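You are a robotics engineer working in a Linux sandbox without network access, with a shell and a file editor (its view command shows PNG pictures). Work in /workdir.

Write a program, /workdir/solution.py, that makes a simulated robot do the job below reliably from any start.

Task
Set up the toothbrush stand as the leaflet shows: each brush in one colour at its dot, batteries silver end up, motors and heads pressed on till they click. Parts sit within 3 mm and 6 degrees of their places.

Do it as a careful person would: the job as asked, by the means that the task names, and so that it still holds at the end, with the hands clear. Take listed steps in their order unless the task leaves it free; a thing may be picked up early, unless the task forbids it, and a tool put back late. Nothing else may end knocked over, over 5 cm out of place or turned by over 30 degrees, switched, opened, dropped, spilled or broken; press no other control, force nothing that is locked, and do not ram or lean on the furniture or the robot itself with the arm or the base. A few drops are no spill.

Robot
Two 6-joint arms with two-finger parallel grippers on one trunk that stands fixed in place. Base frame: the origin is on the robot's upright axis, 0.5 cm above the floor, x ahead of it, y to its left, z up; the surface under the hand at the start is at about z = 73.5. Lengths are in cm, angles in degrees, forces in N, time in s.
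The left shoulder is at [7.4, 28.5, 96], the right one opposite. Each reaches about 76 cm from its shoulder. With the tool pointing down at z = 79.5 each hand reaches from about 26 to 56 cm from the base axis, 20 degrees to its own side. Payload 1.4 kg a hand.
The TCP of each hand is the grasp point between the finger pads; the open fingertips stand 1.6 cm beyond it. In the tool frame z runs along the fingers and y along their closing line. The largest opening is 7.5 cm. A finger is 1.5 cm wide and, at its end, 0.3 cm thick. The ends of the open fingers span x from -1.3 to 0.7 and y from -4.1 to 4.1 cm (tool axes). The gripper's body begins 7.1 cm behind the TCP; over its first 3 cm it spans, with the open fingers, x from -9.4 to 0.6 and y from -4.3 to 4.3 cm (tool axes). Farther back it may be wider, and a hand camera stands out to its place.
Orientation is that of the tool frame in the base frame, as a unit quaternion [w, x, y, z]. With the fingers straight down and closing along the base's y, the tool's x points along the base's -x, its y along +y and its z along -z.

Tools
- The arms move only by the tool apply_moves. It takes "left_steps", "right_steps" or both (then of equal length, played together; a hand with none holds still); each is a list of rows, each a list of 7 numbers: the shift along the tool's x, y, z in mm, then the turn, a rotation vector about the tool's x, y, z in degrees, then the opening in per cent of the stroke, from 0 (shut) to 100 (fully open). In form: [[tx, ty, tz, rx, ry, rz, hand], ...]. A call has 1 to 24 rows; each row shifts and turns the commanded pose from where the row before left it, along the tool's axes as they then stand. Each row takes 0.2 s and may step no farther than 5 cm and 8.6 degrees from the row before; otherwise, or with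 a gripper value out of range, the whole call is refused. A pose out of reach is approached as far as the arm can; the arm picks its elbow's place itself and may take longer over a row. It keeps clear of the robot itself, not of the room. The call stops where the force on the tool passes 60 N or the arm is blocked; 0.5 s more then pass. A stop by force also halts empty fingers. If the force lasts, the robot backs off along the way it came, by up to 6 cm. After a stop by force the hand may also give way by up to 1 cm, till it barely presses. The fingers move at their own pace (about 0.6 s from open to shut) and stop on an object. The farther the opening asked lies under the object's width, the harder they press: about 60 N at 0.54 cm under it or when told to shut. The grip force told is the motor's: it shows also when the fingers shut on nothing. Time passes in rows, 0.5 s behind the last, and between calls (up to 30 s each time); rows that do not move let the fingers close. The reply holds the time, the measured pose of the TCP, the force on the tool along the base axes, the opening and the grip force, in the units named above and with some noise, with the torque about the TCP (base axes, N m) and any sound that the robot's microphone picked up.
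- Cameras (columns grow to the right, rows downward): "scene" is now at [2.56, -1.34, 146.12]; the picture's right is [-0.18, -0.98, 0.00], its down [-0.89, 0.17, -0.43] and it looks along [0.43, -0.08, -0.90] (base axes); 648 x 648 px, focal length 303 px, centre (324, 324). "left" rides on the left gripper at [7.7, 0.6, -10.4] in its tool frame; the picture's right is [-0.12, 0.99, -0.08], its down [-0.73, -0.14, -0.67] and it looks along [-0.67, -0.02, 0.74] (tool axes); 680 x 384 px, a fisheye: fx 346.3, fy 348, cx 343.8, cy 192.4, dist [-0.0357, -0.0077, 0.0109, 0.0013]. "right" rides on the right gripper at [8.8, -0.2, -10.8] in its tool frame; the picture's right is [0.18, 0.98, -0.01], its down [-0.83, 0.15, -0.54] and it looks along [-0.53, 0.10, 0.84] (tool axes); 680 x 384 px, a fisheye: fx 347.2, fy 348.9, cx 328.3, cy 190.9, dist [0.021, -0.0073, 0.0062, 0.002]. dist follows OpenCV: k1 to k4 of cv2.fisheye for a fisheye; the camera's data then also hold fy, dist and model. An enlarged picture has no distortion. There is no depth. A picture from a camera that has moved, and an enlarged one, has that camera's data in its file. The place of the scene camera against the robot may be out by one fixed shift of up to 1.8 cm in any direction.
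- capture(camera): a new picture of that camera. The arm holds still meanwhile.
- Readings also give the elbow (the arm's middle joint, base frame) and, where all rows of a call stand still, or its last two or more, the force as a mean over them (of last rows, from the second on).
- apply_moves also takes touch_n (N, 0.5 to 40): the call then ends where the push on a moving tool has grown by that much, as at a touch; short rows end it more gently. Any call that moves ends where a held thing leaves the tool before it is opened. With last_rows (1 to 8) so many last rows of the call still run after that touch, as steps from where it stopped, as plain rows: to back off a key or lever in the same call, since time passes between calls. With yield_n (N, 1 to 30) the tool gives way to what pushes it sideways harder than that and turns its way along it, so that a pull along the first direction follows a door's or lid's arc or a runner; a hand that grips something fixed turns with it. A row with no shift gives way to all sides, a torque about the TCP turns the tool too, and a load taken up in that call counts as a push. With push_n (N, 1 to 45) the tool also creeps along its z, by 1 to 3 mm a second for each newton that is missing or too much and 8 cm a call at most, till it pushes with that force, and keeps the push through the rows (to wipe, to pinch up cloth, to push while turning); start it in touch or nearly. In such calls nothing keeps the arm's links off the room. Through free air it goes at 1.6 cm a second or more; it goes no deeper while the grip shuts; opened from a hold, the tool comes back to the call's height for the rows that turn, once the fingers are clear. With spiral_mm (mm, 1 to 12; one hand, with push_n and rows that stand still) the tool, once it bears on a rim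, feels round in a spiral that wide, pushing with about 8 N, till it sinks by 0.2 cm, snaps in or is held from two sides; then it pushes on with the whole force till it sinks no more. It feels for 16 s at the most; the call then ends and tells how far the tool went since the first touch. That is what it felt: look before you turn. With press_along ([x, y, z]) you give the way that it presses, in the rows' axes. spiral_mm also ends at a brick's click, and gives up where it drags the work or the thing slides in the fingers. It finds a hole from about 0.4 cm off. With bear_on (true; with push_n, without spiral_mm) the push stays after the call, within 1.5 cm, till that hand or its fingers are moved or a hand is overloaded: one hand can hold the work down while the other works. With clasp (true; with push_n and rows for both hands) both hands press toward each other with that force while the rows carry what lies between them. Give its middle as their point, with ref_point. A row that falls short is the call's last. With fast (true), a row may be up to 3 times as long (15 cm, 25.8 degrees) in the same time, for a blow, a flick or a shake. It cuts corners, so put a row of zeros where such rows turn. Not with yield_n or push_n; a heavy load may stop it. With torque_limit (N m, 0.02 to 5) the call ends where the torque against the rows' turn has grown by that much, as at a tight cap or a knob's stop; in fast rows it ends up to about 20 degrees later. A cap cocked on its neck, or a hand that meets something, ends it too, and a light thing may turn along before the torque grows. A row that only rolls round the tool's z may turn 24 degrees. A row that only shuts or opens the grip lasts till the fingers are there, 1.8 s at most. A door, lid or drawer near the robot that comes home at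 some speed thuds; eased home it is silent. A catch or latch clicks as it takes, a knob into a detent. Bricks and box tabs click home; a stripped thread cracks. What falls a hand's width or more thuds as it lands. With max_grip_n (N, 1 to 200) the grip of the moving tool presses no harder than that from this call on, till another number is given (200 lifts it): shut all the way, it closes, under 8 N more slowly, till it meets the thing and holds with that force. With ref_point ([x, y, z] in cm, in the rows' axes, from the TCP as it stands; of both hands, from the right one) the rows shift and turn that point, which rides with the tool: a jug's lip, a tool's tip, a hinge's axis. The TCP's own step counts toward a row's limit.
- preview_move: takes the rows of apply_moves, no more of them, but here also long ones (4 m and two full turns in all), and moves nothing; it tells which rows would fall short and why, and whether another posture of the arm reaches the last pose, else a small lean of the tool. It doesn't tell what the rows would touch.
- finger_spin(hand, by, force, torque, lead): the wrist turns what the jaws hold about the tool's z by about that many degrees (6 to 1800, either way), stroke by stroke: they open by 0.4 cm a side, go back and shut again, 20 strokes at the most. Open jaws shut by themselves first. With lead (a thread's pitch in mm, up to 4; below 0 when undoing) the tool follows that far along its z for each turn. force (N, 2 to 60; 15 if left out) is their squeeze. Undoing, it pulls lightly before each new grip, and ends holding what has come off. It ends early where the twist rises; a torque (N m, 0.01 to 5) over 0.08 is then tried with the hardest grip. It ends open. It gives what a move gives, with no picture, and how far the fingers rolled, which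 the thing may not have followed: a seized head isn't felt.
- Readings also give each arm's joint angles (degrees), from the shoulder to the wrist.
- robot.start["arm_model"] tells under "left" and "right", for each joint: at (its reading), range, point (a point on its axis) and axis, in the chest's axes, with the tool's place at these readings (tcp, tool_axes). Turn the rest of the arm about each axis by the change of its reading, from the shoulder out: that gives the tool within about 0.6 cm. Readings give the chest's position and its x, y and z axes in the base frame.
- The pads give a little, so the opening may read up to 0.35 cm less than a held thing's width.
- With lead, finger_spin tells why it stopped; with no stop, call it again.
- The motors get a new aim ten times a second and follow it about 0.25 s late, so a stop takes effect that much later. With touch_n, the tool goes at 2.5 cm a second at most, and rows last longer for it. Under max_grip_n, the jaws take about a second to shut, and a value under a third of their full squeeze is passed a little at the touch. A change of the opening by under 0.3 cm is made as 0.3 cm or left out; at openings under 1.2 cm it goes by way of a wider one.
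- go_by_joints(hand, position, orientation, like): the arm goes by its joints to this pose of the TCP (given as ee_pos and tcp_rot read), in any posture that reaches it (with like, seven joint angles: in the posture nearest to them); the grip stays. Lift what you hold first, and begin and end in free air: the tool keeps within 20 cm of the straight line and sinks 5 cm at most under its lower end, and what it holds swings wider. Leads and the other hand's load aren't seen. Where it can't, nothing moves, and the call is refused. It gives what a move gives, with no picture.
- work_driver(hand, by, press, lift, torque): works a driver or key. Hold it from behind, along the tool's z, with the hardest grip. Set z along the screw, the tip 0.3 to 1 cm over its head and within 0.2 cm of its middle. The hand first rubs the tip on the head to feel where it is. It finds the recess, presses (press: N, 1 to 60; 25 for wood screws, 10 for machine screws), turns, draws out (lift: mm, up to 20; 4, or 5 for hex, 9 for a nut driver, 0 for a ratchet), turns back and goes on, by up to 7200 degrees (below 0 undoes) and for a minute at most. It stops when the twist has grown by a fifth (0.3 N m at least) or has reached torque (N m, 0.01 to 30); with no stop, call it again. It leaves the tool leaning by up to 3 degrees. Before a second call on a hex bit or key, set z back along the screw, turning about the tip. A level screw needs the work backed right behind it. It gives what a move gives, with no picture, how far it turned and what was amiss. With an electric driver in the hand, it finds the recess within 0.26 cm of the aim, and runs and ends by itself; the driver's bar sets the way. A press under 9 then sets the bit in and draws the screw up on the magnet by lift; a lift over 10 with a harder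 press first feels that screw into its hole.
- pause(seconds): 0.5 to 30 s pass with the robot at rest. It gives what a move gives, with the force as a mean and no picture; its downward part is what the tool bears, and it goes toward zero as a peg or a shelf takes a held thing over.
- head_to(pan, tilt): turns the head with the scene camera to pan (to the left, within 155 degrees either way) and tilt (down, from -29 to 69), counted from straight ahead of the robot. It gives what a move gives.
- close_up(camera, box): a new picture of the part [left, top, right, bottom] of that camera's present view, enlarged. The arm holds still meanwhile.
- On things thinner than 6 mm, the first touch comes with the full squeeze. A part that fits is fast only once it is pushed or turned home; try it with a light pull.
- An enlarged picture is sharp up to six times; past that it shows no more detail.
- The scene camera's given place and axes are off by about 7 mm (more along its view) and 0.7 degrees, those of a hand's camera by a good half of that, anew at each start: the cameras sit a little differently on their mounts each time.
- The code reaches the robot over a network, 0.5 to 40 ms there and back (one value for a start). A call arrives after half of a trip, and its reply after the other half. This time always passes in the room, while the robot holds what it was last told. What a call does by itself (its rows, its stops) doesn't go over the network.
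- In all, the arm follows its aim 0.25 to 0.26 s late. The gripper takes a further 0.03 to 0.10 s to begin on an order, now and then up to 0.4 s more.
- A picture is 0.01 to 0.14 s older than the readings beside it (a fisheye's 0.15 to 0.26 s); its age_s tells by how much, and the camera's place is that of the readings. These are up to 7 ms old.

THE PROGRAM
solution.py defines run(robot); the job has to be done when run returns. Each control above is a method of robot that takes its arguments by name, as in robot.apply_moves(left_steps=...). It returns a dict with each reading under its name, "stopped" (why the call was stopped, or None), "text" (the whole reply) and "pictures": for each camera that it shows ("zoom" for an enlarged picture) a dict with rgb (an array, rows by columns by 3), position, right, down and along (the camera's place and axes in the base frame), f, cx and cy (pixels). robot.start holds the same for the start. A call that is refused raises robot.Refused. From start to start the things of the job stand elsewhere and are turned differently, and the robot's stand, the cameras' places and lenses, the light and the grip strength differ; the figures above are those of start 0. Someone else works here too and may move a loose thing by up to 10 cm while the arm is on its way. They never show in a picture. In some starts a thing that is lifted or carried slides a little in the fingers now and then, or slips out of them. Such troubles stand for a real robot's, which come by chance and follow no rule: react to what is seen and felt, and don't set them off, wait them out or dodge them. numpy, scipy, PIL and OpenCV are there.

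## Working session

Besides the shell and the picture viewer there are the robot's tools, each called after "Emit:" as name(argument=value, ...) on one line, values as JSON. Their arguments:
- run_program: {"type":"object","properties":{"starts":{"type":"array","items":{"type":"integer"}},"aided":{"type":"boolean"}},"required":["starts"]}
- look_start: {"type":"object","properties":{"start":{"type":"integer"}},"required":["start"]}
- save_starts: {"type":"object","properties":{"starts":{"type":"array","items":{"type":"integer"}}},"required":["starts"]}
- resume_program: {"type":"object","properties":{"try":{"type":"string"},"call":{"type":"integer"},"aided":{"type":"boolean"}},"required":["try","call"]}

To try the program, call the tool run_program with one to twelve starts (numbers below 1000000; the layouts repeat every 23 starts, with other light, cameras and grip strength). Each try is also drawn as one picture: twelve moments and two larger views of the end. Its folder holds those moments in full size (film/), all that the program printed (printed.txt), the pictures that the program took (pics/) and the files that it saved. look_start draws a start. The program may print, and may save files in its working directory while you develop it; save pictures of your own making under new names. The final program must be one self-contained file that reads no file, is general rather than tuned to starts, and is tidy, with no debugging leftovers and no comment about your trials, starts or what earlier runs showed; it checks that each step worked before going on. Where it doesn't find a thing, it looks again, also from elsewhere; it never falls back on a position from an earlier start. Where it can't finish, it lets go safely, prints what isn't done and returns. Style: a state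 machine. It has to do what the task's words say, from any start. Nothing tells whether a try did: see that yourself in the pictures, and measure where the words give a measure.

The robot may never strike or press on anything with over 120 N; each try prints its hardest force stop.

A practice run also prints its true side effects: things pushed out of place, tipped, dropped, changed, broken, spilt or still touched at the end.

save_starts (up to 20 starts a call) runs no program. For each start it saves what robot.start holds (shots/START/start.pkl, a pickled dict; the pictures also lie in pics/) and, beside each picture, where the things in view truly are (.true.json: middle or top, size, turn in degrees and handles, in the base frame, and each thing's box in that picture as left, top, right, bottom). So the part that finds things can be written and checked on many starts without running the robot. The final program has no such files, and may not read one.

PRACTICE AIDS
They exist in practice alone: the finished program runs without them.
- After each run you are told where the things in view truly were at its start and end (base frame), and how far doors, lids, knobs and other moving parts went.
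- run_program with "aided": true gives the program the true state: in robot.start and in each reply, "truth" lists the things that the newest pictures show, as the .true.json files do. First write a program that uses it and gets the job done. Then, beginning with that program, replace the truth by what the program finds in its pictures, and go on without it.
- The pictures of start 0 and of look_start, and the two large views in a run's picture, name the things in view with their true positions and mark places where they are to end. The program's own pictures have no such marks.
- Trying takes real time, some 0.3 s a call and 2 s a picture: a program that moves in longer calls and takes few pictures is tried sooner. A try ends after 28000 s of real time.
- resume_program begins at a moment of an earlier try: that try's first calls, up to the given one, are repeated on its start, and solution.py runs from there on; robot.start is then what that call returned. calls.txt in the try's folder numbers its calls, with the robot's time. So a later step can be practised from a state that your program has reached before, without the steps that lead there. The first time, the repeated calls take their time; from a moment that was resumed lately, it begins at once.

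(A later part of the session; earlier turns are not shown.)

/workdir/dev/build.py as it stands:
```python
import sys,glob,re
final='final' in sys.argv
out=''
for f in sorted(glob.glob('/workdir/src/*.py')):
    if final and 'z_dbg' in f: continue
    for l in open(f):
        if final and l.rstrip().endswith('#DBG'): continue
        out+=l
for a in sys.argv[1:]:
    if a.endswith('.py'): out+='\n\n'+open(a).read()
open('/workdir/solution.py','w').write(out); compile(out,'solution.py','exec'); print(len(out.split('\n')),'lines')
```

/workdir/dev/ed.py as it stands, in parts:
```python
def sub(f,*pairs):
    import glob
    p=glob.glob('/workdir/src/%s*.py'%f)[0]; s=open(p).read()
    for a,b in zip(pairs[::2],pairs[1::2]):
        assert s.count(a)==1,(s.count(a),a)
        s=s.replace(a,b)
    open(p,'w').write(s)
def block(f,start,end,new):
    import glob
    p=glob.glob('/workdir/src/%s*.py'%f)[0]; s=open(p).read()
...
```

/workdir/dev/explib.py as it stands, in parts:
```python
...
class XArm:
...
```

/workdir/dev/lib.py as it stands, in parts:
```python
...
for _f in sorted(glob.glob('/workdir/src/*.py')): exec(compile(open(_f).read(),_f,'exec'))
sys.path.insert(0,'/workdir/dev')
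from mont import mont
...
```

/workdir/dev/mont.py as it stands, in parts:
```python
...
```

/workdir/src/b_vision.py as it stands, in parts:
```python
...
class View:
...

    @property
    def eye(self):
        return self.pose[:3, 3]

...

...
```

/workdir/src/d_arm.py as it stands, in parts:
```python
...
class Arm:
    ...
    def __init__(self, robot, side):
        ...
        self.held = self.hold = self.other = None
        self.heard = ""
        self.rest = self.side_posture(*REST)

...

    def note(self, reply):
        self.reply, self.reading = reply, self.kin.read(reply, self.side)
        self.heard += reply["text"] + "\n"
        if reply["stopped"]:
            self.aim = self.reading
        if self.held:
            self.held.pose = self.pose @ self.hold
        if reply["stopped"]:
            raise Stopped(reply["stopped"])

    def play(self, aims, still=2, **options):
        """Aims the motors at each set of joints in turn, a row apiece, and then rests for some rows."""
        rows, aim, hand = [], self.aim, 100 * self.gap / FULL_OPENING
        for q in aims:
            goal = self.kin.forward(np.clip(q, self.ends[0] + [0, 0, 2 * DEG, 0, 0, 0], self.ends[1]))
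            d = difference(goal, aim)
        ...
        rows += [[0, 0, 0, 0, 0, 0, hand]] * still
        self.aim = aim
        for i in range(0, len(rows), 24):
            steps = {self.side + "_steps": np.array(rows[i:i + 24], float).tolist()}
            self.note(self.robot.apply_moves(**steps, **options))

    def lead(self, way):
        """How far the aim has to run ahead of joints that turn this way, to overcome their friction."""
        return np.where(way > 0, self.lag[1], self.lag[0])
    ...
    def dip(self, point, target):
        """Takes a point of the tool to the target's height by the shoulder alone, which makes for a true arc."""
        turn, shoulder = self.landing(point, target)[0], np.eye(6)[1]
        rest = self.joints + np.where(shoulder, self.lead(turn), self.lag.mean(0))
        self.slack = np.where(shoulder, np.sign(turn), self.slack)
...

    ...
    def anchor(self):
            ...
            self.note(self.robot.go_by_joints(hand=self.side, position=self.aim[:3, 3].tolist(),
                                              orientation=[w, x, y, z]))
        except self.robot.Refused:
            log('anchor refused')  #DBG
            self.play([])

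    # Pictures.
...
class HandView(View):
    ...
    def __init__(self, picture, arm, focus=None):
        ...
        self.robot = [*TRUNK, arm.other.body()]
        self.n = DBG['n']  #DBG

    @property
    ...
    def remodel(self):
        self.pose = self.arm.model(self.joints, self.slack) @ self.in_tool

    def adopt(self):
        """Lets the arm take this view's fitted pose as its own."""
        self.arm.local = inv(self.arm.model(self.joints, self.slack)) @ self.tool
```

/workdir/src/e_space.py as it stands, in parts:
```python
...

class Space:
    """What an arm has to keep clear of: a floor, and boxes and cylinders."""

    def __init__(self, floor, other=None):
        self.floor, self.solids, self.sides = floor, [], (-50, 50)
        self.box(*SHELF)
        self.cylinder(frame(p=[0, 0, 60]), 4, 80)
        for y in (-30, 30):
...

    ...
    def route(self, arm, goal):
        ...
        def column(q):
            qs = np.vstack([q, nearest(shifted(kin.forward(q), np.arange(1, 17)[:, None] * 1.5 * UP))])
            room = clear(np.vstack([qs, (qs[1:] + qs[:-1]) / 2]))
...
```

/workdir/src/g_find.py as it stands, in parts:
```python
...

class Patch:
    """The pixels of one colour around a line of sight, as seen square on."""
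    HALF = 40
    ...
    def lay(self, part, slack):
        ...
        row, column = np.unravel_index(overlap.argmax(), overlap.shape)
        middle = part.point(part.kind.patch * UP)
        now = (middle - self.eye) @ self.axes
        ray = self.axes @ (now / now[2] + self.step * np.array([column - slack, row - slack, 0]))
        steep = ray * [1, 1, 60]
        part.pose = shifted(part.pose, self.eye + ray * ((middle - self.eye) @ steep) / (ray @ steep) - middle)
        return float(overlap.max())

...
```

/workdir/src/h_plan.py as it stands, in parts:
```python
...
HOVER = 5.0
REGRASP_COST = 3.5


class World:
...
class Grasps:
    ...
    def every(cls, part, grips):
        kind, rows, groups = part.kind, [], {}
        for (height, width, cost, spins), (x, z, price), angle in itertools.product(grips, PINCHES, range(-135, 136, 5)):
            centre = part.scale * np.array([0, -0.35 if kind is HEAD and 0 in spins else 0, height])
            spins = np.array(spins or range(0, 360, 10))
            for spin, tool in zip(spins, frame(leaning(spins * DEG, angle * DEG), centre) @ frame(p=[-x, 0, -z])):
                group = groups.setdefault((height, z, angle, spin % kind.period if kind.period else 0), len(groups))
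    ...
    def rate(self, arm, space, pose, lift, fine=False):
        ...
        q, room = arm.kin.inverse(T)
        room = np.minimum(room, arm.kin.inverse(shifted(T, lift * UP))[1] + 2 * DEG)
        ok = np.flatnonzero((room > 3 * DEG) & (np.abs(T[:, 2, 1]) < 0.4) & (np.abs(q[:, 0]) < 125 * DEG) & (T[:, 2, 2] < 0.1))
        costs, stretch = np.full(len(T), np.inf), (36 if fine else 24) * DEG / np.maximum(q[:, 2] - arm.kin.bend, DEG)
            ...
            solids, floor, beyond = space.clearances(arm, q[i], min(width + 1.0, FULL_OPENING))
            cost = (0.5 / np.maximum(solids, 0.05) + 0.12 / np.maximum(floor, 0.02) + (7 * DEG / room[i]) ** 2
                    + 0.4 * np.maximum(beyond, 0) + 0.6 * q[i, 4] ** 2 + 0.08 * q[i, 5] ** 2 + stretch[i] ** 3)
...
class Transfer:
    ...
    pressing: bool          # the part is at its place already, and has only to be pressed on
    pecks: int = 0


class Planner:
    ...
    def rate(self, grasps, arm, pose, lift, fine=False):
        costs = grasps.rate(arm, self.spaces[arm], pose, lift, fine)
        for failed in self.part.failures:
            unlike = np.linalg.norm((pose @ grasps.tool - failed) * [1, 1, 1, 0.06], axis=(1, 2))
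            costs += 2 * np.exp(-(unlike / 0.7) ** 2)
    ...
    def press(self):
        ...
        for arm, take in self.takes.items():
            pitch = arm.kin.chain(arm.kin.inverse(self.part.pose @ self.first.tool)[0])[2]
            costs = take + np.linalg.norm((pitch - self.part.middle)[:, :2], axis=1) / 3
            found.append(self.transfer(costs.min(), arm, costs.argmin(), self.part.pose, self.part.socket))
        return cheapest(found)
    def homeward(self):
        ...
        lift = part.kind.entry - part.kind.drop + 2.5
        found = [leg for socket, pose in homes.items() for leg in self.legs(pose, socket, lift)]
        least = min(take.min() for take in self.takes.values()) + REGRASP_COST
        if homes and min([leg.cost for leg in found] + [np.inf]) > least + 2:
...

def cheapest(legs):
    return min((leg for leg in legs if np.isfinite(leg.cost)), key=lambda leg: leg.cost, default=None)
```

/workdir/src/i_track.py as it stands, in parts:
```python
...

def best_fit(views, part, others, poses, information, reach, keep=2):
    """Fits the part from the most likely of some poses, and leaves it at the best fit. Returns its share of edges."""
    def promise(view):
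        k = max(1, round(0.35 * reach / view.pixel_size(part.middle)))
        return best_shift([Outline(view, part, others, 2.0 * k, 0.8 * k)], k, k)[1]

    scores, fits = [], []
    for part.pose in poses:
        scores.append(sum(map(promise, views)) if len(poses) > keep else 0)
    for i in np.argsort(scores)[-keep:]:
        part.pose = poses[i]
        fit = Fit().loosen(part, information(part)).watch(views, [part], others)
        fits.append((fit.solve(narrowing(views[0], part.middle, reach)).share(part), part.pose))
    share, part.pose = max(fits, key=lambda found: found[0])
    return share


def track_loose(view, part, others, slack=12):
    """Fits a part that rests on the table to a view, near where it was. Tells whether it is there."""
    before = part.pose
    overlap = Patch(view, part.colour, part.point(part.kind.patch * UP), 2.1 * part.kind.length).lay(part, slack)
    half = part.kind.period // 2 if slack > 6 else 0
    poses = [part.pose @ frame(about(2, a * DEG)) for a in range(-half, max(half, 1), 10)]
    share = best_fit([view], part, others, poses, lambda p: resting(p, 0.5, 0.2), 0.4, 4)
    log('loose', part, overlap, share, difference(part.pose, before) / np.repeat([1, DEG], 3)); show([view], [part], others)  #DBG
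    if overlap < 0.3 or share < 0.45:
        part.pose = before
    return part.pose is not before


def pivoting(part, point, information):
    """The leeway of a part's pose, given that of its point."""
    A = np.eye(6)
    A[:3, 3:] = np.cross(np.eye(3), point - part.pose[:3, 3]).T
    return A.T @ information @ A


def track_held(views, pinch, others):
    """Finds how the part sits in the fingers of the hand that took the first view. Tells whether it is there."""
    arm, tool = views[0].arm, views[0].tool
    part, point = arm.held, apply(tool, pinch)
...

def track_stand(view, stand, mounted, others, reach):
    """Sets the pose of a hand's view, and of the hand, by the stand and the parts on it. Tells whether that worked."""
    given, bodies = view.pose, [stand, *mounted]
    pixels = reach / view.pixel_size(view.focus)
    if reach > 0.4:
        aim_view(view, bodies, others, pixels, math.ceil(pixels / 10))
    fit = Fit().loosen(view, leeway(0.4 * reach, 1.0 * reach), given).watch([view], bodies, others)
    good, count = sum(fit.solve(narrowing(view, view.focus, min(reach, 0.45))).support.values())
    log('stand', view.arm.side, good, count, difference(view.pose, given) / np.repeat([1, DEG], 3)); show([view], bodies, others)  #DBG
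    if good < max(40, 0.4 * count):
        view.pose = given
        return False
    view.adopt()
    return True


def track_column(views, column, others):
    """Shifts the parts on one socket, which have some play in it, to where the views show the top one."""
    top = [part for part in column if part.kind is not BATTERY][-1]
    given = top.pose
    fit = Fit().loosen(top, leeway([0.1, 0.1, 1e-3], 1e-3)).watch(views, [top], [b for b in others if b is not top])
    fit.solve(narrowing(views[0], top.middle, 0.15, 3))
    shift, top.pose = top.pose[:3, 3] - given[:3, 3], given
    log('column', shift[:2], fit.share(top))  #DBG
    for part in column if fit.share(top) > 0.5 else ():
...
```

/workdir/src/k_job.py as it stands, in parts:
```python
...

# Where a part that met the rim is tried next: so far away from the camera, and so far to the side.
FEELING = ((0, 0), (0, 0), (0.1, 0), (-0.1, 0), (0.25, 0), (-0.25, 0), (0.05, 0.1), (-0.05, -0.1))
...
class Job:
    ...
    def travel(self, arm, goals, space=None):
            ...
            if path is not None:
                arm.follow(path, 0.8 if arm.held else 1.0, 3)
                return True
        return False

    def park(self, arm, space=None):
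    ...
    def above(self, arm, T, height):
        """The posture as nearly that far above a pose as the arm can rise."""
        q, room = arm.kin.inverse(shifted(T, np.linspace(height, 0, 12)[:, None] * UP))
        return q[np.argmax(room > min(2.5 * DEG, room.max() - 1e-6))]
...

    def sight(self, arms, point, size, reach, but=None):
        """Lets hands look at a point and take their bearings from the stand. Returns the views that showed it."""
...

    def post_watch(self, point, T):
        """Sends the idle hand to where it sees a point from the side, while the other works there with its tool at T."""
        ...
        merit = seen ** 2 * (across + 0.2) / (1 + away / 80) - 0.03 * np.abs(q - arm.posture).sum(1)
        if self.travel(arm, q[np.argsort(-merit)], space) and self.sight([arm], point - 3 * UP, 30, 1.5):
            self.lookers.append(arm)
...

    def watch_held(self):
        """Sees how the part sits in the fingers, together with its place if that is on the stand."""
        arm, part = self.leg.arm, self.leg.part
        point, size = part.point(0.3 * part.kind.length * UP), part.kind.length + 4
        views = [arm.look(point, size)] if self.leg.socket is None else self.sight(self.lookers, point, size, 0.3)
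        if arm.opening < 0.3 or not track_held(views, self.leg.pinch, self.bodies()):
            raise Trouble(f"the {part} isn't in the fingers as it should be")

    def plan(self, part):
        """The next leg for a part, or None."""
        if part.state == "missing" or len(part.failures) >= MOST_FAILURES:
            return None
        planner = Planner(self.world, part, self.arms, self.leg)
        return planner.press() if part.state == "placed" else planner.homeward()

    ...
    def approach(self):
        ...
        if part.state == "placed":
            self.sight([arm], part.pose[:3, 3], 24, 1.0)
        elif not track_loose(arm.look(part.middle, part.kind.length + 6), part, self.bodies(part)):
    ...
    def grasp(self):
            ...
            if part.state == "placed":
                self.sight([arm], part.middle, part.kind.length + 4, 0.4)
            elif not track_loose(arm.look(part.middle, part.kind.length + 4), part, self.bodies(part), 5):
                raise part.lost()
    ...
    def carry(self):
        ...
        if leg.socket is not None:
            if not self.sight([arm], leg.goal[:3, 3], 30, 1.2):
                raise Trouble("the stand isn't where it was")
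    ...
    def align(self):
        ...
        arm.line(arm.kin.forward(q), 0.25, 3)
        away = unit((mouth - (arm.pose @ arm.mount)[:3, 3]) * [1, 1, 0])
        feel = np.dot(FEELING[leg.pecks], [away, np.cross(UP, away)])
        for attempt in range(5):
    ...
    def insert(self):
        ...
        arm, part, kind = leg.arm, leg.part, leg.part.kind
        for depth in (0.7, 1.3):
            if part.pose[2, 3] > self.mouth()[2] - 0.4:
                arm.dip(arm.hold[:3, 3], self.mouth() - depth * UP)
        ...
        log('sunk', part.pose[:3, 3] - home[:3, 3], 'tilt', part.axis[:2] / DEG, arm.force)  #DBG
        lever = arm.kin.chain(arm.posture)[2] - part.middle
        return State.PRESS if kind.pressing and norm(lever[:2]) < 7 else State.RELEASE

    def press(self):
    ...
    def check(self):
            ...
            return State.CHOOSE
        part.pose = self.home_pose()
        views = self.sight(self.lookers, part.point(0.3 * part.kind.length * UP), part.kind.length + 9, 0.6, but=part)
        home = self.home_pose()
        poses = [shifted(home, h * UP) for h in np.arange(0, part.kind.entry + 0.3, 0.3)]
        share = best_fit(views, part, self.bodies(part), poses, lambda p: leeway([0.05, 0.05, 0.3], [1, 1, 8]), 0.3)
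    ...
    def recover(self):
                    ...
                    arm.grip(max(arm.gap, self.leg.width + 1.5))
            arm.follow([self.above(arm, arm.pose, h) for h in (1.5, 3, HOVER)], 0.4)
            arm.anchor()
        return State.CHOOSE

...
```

```bash
cd /workdir && cat > dev/p4.py <<'E'
import sys; sys.path.insert(0,'/workdir/dev')
from ed import sub, block
sub('e_', "        self.box(*SHELF)\n", "        self.box(shifted(SHELF[0], -1.2 * UP), np.add(SHELF[1], 2.4))\n",
 "nearest(shifted(kin.forward(q), np.arange(1, 17)[:, None] * 1.5 * UP))", "nearest(raised(kin.forward(q), np.arange(1, 17) * 1.5))",
 "class Space:\n", '''def raised(T, height):
    """The tool's pose that much higher. Close to the robot's shelf it also swerves forward, to pass it."""
    x, y, z = np.moveaxis(T[..., :3, 3], -1, 0)
    swerve = np.clip(height - 2.0, 0, np.maximum(23.5 - x, 0)) * (np.abs(y) < 46) * (z < 90)
    return shifted(T, np.stack([swerve, 0 * swerve, height + 0 * swerve], -1))


class Space:
''')
sub('h_', """        room = np.minimum(room, arm.kin.inverse(shifted(T, lift * UP))[1] + 2 * DEG)
""", """        high, room_above = arm.kin.inverse(raised(T, lift))
        room = np.minimum(room, room_above + 2 * DEG)
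""", """            cost = (0.5 /""", """            near = T[i, 0, 3] < 30
            if near.any():
                solids[near] = np.minimum(solids[near], space.clearances(arm, high[i[near]], min(width + 2.0, FULL_OPENING))[0])
            cost = (0.5 /""",
 """        for (height, width, cost, spins), (x, z, price), angle in itertools.product(grips, PINCHES, range(-135, 136, 5)):
""", """        for (height, width, cost, spins), (x, z, price), angle in itertools.product(grips, PINCHES, range(-135, 136, 5)):
            if width < 1 and (z < 1 or abs(angle) > 45):    # on a shaft the fingertips have to stay above the shoulder
                continue
""", """        found = [leg for socket, pose in homes.items() for leg in self.legs(pose, socket, lift)]
""", """        found = [leg for socket, pose in homes.items() for leg in self.legs(pose, socket, lift)]
""", """        for failed in self.part.failures:
""", """        if fine and self.part.kind.pressing:
            costs += (REGRASP_COST + 1) * (wrist_lever(arm, pose @ grasps.tool, pose[:3, 3]) > LONGEST_LEVER - 0.5)
        for failed in self.part.failures:
""", """            pitch = arm.kin.chain(arm.kin.inverse(self.part.pose @ self.first.tool)[0])[2]
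            costs = take + np.linalg.norm((pitch - self.part.middle)[:, :2], axis=1) / 3
""", """            costs = take + wrist_lever(arm, self.part.pose @ self.first.tool, self.part.middle) / 3
""", "REGRASP_COST = 3.5\n", "REGRASP_COST = 3.5\nLONGEST_LEVER = 7.0     # with a longer one the wrist is too soft to press, and the part is taken anew\n",
 "def cheapest(legs):", '''def wrist_lever(arm, T, point):
    """The lever about the wrist of an upright force at a point, with the tool at T."""
    return np.linalg.norm((arm.kin.chain(arm.kin.inverse(T)[0])[2] - point)[..., :2], axis=-1)


def cheapest(legs):''')
block('d_', "    def note(self, reply):", "    def play(", '''    def note(self, reply):
        """Takes in a move's reply. Where the robot cut the move short, its aim is no longer the one that was sent."""
        self.reply, self.reading = reply, self.kin.read(reply, self.side)
        self.heard += reply["text"] + "\\n"
        if self.held:
            self.held.pose = self.pose @ self.hold
        unexplained = self.strain + self.kin.jacobian(self.joints)[:3].T @ self.force / STIFFNESS * (self.force[2] > 8)
        astray = (np.abs(unexplained) > np.radians([5, 5, 7, 7, 7, 7]) + 0.006 * max(self.force[2], 0)).any()
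        if reply["stopped"] or "out of reach" in reply["text"] or astray:
            log('astray', self.strain / DEG, unexplained / DEG, self.force)  #DBG
            self.aim, self.adrift = self.reading, True
            raise Stopped(reply["stopped"] or "the arm fell short")

''')
sub('d_', """        self.aim = aim
        for i in range(0, len(rows), 24):
            steps = {self.side + "_steps": np.array(rows[i:i + 24], float).tolist()}
            self.note(self.robot.apply_moves(**steps, **options))
""", """        for i in range(0, len(rows), 24):
            for row in np.array(rows[i:i + 24]):
                self.aim = self.aim @ frame(rot(row[3:6] * DEG), row[:3] / 10)
            steps = {self.side + "_steps": np.array(rows[i:i + 24], float).tolist()}
            self.note(self.robot.apply_moves(**steps, **options))
""", """        self.heard = ""
""", """        self.heard, self.adrift = "", True
""", """        turn, shoulder = self.landing(point, target)[0], np.eye(6)[1]
""", """        turn, shoulder = np.clip(self.landing(point, target)[0], -6 * DEG, 6 * DEG), np.eye(6)[1]
""", """                                              orientation=[w, x, y, z]))
""", """                                              orientation=[w, x, y, z]))
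            self.adrift = False
""", "            self.play([])\n", "            self.adrift = True\n")
sub('g_', """        middle = part.point(part.kind.patch * UP)
        now = (middle - self.eye) @ self.axes
        ray = self.axes @ (now / now[2] + self.step * np.array([column - slack, row - slack, 0]))
        steep = ray * [1, 1, 60]
        part.pose = shifted(part.pose, self.eye + ray * ((middle - self.eye) @ steep) / (ray @ steep) - middle)
""", """        now = (part.middle - self.eye) @ self.axes
        part.pose = slid(part, self.eye, self.axes @ (now / now[2] + self.step * np.array([column - slack, row - slack, 0])))
""", "class Patch:\n", '''def slid(part, eye, ray, level=60):
    """The part's pose with its middle brought onto a line of sight; a rise counts level times as much as a level shift."""
    steep = ray * [1, 1, level]
    return shifted(part.pose, eye + ray * ((part.middle - eye) @ steep) / (ray @ steep) - part.middle)


class Patch:
''')
block('i_', "def best_fit(", "def pivoting(", '''def best_fit(views, part, others, poses, information, reach, keep=2):
    """Fits the part from the most likely of some poses, and leaves it at the best fit. Returns its share of edges."""
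    def promise(view):
        k = max(1, round(0.35 * reach / view.pixel_size(part.middle)))
        return best_shift([Outline(view, part, others, 2.0 * k, 0.8 * k)], k, k)[1]

    scores, fits = [], []
    for part.pose in poses:
        scores.append(sum(map(promise, views)) if len(poses) > keep else 0)
    for i in np.argsort(scores)[-keep:]:
        part.pose = poses[i]
        fit = Fit().loosen(part, information(part)).watch(views, [part], others)
        fits.append((fit.solve(narrowing(views[0], part.middle, reach)).share(part), part.pose))
    share, part.pose = max(fits, key=lambda found: found[0])
    return share


def aimed(view, part, others, reach, level):
    """The part's pose, shifted by up to reach (cm) so that its outline falls on edges of the picture."""
    pixels = reach / view.pixel_size(part.middle)
    k = math.ceil(pixels / 24)
    shift = best_shift([Outline(view, part, others, 4 + k, 0.8 * k)], pixels, k)[0]
    return slid(part, view.eye, view.rays(view.project(part.middle) + shift), level)


def track_loose(view, part, others, reach=2.4):
    """Fits a part that rests on the table to a view, within reach (cm) of where it was. Tells whether it is there."""
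    def patch():
        return Patch(view, part.colour, part.point(part.kind.patch * UP), 2.1 * part.kind.length)

    before = part.pose
    poses = [before, aimed(view, part, others, reach, 10 * reach ** 2)]
    patch().lay(part, round(5 * reach))
    share = best_fit([view], part, others, [*poses, part.pose], lambda p: resting(p, 0.5, 0.25), 0.35, 3)
    if part.kind.period and reach > 1:
        turns = frame(about(2, np.arange(0, part.kind.period, 10) * DEG - part.kind.period * DEG / 2))
        share = best_fit([view], part, others, part.pose @ turns, lambda p: resting(p, 0.5, 0.25), 0.3, 6)
    found = part.pose
    overlap = patch().lay(part, 2)
    part.pose = found  #DBG
    log('loose', part, overlap, share, difference(part.pose, before) / np.repeat([1, DEG], 3)); show([view], [part], others)  #DBG
    part.pose = found if share > (0.45 if overlap > 0.3 else 0.72) else before
    return part.pose is found


''')
block('i_', "def track_held(", "def track_stand(", '''def track_held(view, pinch, others):
    """Finds how the part sits in the fingers of the hand that took the view. Tells whether it is there."""
    arm, tool = view.arm, view.tool
    part, point = arm.held, apply(tool, pinch)

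    def give(p):
        return pivoting(p, point, leeway([0.2, 0.06, 0.2], [1, 4, 1], tool[:3, :3]))

    share = best_fit([view], part, others, [tool @ arm.hold], give, 0.3)
    if share < 0.72:
        slips = [frame(about(1, a * DEG), pinch) @ frame(p=d * arm.hold[:3, 2] - pinch)
                 for a in range(-36, 37, 6) for d in np.arange(-2.4, 2.5, 0.4)]
        first = share, part.pose
        second = best_fit([view], part, others, [tool @ slip @ arm.hold for slip in slips], give, 0.5, 6)
        share, part.pose = (second, part.pose) if second > share + 0.05 else first
    hold = inv(tool) @ part.pose
    log('held', part, share, difference(hold, arm.hold) / np.repeat([1, DEG], 3)); show([view], [part], others)  #DBG
    if share > 0.4:
        arm.hold = hold
    part.pose = tool @ arm.hold
    return share > 0.4


def doubt(view, point, across, along):
    """The covariance of a point that a view fixes to within so much (cm) across and along its line of sight."""
    ray = unit(point - view.eye)
    return across ** 2 * np.eye(3) + along ** 2 * np.outer(ray, ray)


def cross_check(view, arm, others, spread):
    """Corrects where an arm holds its part's foot, known so far with some spread, by the other hand's view of it.
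    Returns the spread that is left."""
    part = copy.copy(arm.held)
    foot = part.pose[:3, 3]
    poses = [part.pose, aimed(view, part, others, 0.9, 1)]
    share = best_fit([view], part, others, poses, lambda p: leeway(0.2, 1.5), 0.25)
    log('watched', share, difference(part.pose, arm.held.pose) / np.repeat([1, DEG], 3)); show([view], [part], others)  #DBG
    if share < 0.55:
        return spread
    gain = spread @ np.linalg.inv(spread + doubt(view, foot, view.error, 3))
    arm.relocate(shifted(arm.pose, gain @ (part.pose[:3, 3] - foot)))
    return spread - gain @ spread


''')
block('i_', "def track_stand(", None, '''def track_stand(view, stand, mounted, others, reach):
    """Sets the pose of a hand's view by the stand and the parts on it. Tells whether that worked."""
    given, bodies = view.pose, [stand, *mounted]
    pixels = reach / view.pixel_size(view.focus)
    if reach > 0.4:
        aim_view(view, bodies, others, pixels, math.ceil(pixels / 10))
    fit = Fit().loosen(view, leeway(0.4 * reach, 1.0 * reach), given).watch([view], bodies, others)
    good, count = sum(fit.solve(narrowing(view, view.focus, min(reach, 0.45))).support.values())
    log('stand', view.arm.side, good, count, difference(view.pose, given) / np.repeat([1, DEG], 3))  #DBG
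    if good < max(40, 0.4 * count):
        view.pose = given
    return view.pose is not given


def track_base(view, base, others):
    """Shifts a view so that it shows one part on the stand just where it is; the parts have some play there."""
    given = view.pose
    information = block_diag(np.linalg.inv(doubt(view, view.focus, 0.1, 0)), 1e9 * np.eye(3))
    fit = Fit().loosen(view, information).watch([view], [base], [b for b in others if b is not base])
    good, count = fit.solve(narrowing(view, view.focus, 0.2, 3)).support[id(base)]
    log('base', view.eye - given[:3, 3], good, count)  #DBG
    if good < max(70, 0.6 * count):
        view.pose, view.error = given, 0.2
''')
sub('d_', """    def adopt(self):
        \"\"\"Lets the arm take this view's fitted pose as its own.\"\"\"
        self.arm.local = inv(self.arm.model(self.joints, self.slack)) @ self.tool
""", "", """        self.pose = self.arm.model(self.joints, self.slack) @ self.in_tool

""", """        self.pose = self.arm.model(self.joints, self.slack) @ self.in_tool
""", """    @property
    def joints(self):""", '''    def relocate(self, pose):
        """Takes a pose that was seen as the tool's true one, and reckons on from there."""
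        self.local = inv(self.model(self.joints, self.slack)) @ pose
        if self.held:
            self.held.pose = pose @ self.hold

    @property
    def joints(self):''', "        self.n = DBG['n']  #DBG\n", "        self.error = 0.04      # how well (cm) it is placed against the spot on the stand that it looks at\n        self.n = DBG['n']  #DBG\n")
block('k_', "    def sight(", "    def post_watch(", '''    def sight(self, arm, point, size, reach, but=None):
        """Lets a hand look at a point and take its bearings from the stand. Returns the view if that showed it."""
        world, view = self.world, arm.look(point, size)
        mounted = [p for p in world.standing(but) if p.state != "loose"]
        others = [p for p in world.parts if p.state != "missing"]
        if not track_stand(view, world.stand, mounted, [p for p in others if p not in mounted], reach):
            view.error = 0.3
        bases = [p for p in world.column(self.leg.socket) if p is not but and p.kind is not BATTERY]
        if bases and reach < 1:
            track_base(view, bases[-1], [world.stand, *others])
        show([view], [world.stand, *mounted], others)  #DBG
        arm.relocate(view.tool)
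        return view if view.error < 0.3 or reach < 1 else None

''')
block('k_', "    def watch_held(", "    def plan(", '''    def watch_held(self):
        """Sees how the part sits in the fingers, together with its place if that is on the stand."""
        leg = self.leg
        arm, part = leg.arm, leg.part
        point, size = part.point(0.3 * part.kind.length * UP), part.kind.length + 4
        view = arm.look(point, size) if leg.socket is None else self.sight(arm, point, size, 0.3)
        if arm.opening < 0.3 or not track_held(view, leg.pinch, self.bodies()):
            raise Trouble(f"the {part} isn't in the fingers as it should be")
        spread = doubt(view, point, 1.5 * view.error, 0.3)
        if arm.other in self.lookers:
            spread = cross_check(self.sight(arm.other, part.pose[:3, 3], 11, 0.3), arm, self.bodies(), spread)
        leg.unsure = np.r_[np.linalg.eigh(spread[:2, :2])[1][:, 1], 0]

''')
sub('k_', "self.sight([arm], point - 3 * UP, 30, 1.5)", "self.sight(arm, point - 3 * UP, 30, 1.5)",
 "self.sight([arm], part.pose[:3, 3], 24, 1.0)", "self.sight(arm, part.pose[:3, 3], 24, 1.0)",
 "self.sight([arm], part.middle, part.kind.length + 4, 0.4)", "self.sight(arm, part.middle, part.kind.length + 4, 0.4)",
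 "self.sight([arm], leg.goal[:3, 3], 30, 1.2)", "self.sight(arm, leg.goal[:3, 3], 30, 1.2)",
 "        views = self.sight(self.lookers, part.point(0.3 * part.kind.length * UP), part.kind.length + 9, 0.6, but=part)\n        home = self.home_pose()\n",
 "        views = [self.sight(a, part.point(0.3 * part.kind.length * UP), part.kind.length + 9, 0.6, part) for a in self.lookers]\n",
 "        part.pose = self.home_pose()\n", "        part.pose = home = self.home_pose()\n",
 "part, self.bodies(part), 5):", "part, self.bodies(part), 0.9):",
 "arm.kin.inverse(shifted(T, np.linspace(height, 0, 12)[:, None] * UP))", "arm.kin.inverse(raised(T, np.linspace(height, 0, 12)))",
 """        away = unit((mouth - (arm.pose @ arm.mount)[:3, 3]) * [1, 1, 0])
""", """        away = leg.unsure * np.sign(leg.unsure @ [1, 0.1, 0])
""", "so far away from the camera, and so far to the side.", "so far the way that sight is least sure, and so far across.",
 """        lever = arm.kin.chain(arm.posture)[2] - part.middle
        return State.PRESS if kind.pressing and norm(lever[:2]) < 7 else State.RELEASE
""", """        return State.PRESS if kind.pressing and wrist_lever(arm, arm.pose, part.middle) < LONGEST_LEVER else State.RELEASE
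""", """                arm.follow(path, 0.8 if arm.held else 1.0, 3)
""", """                arm.follow(path, 0.8 if arm.held else 1.0, 3)
                if arm.adrift or goal is arm.rest:
                    arm.anchor()
""", """            arm.follow([self.above(arm, arm.pose, h) for h in (1.5, 3, HOVER)], 0.4)
            arm.anchor()
""", """            if arm.adrift or self.leg and arm is self.leg.arm:
                arm.follow([self.above(arm, arm.pose, h) for h in (1.5, 3, HOVER)], 0.4)
                arm.anchor()
""", "        for depth in (0.7, 1.3):\n", "        for depth in (0.6, 1.0):\n")
sub('h_', "    pecks: int = 0\n", "    pecks: int = 0          # how often it has met the rim\n    unsure: object = None   # the level direction in which its place was seen least well\n")
E
python3 dev/p4.py; cat > dev/t39.py <<'E'
exec(open('/workdir/dev/lib.py').read())
ims=[]
for a in sys.argv[1:]:
  run,ns=a.split(':')
  for n in map(int,ns.split(',')):
    job,v=at(run,n); p=job.leg.part; t=time.time()
    ok=track_loose(v,p,job.bodies(p),0.9 if job.state.name=='GRASP' else 2.4); print(n,ok,'%.1fs'%(time.time()-t))
    ims.append(draw(v,[p],job.bodies(p),1,(255,0,255)))
tile(ims,min(4,len(ims)),480)
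E
python3 dev/t39.py 018_start0:208,223 018_start6:335,534 017_start6:385; python3 dev/t27.py 0 6 10 4 7 22
```

```text
[0] loose battery 0.00 0.92 [ 0.27  0.28 -0.   -0.    0.01 -0.  ]
208 True 0.2s
[0] loose battery 0.00 0.90 [-0.11  0.17 -0.03  0.01  0.01 -0.01]
223 True 0.2s
[0] loose blue motor 0.65 0.88 [-0.11 -0.19 -0.01 -0.06  0.63 -0.29]
335 True 0.3s
[0] loose red motor 0.72 0.92 [-0.06 -0.11  0.06 -0.17  0.3  -0.11]
534 True 0.2s
[0] loose blue motor 0.67 0.86 [-0.14 -0.05  0.07  0.01 -0.09 -0.02]
385 True 0.3s
0 15s baR-25/3 moR-40/8> moL-40/8> moL-40/8>
6 11s moL-40/8> moL-40/8> moL55/8 heR5/7>
10 10s moL70/9 moL55/8 heR10/5>
4 28s haL-40/3 moL95/16>_ moL55/8> moL-40/10> moL60/9
7 21s moL-65/12 moL-120/19>_ moL55/8> moL60/10 beL60/3
22 21s moL75/11 moL55/8> moL60/9 heL35/7 heR45/7 tuL70/9
```

```bash
cd /workdir && python3 dev/build.py && wc -l src/*.py solution.py
```

```text
2555 lines
   202 src/a_base.py
   425 src/b_vision.py
   180 src/c_parts.py
   308 src/d_arm.py
   142 src/e_space.py
   131 src/f_see.py
   195 src/g_find.py
   237 src/h_plan.py
   123 src/i_track.py
   489 src/k_job.py
   122 src/z_dbg.py
  2554 solution.py
  5108 total
```

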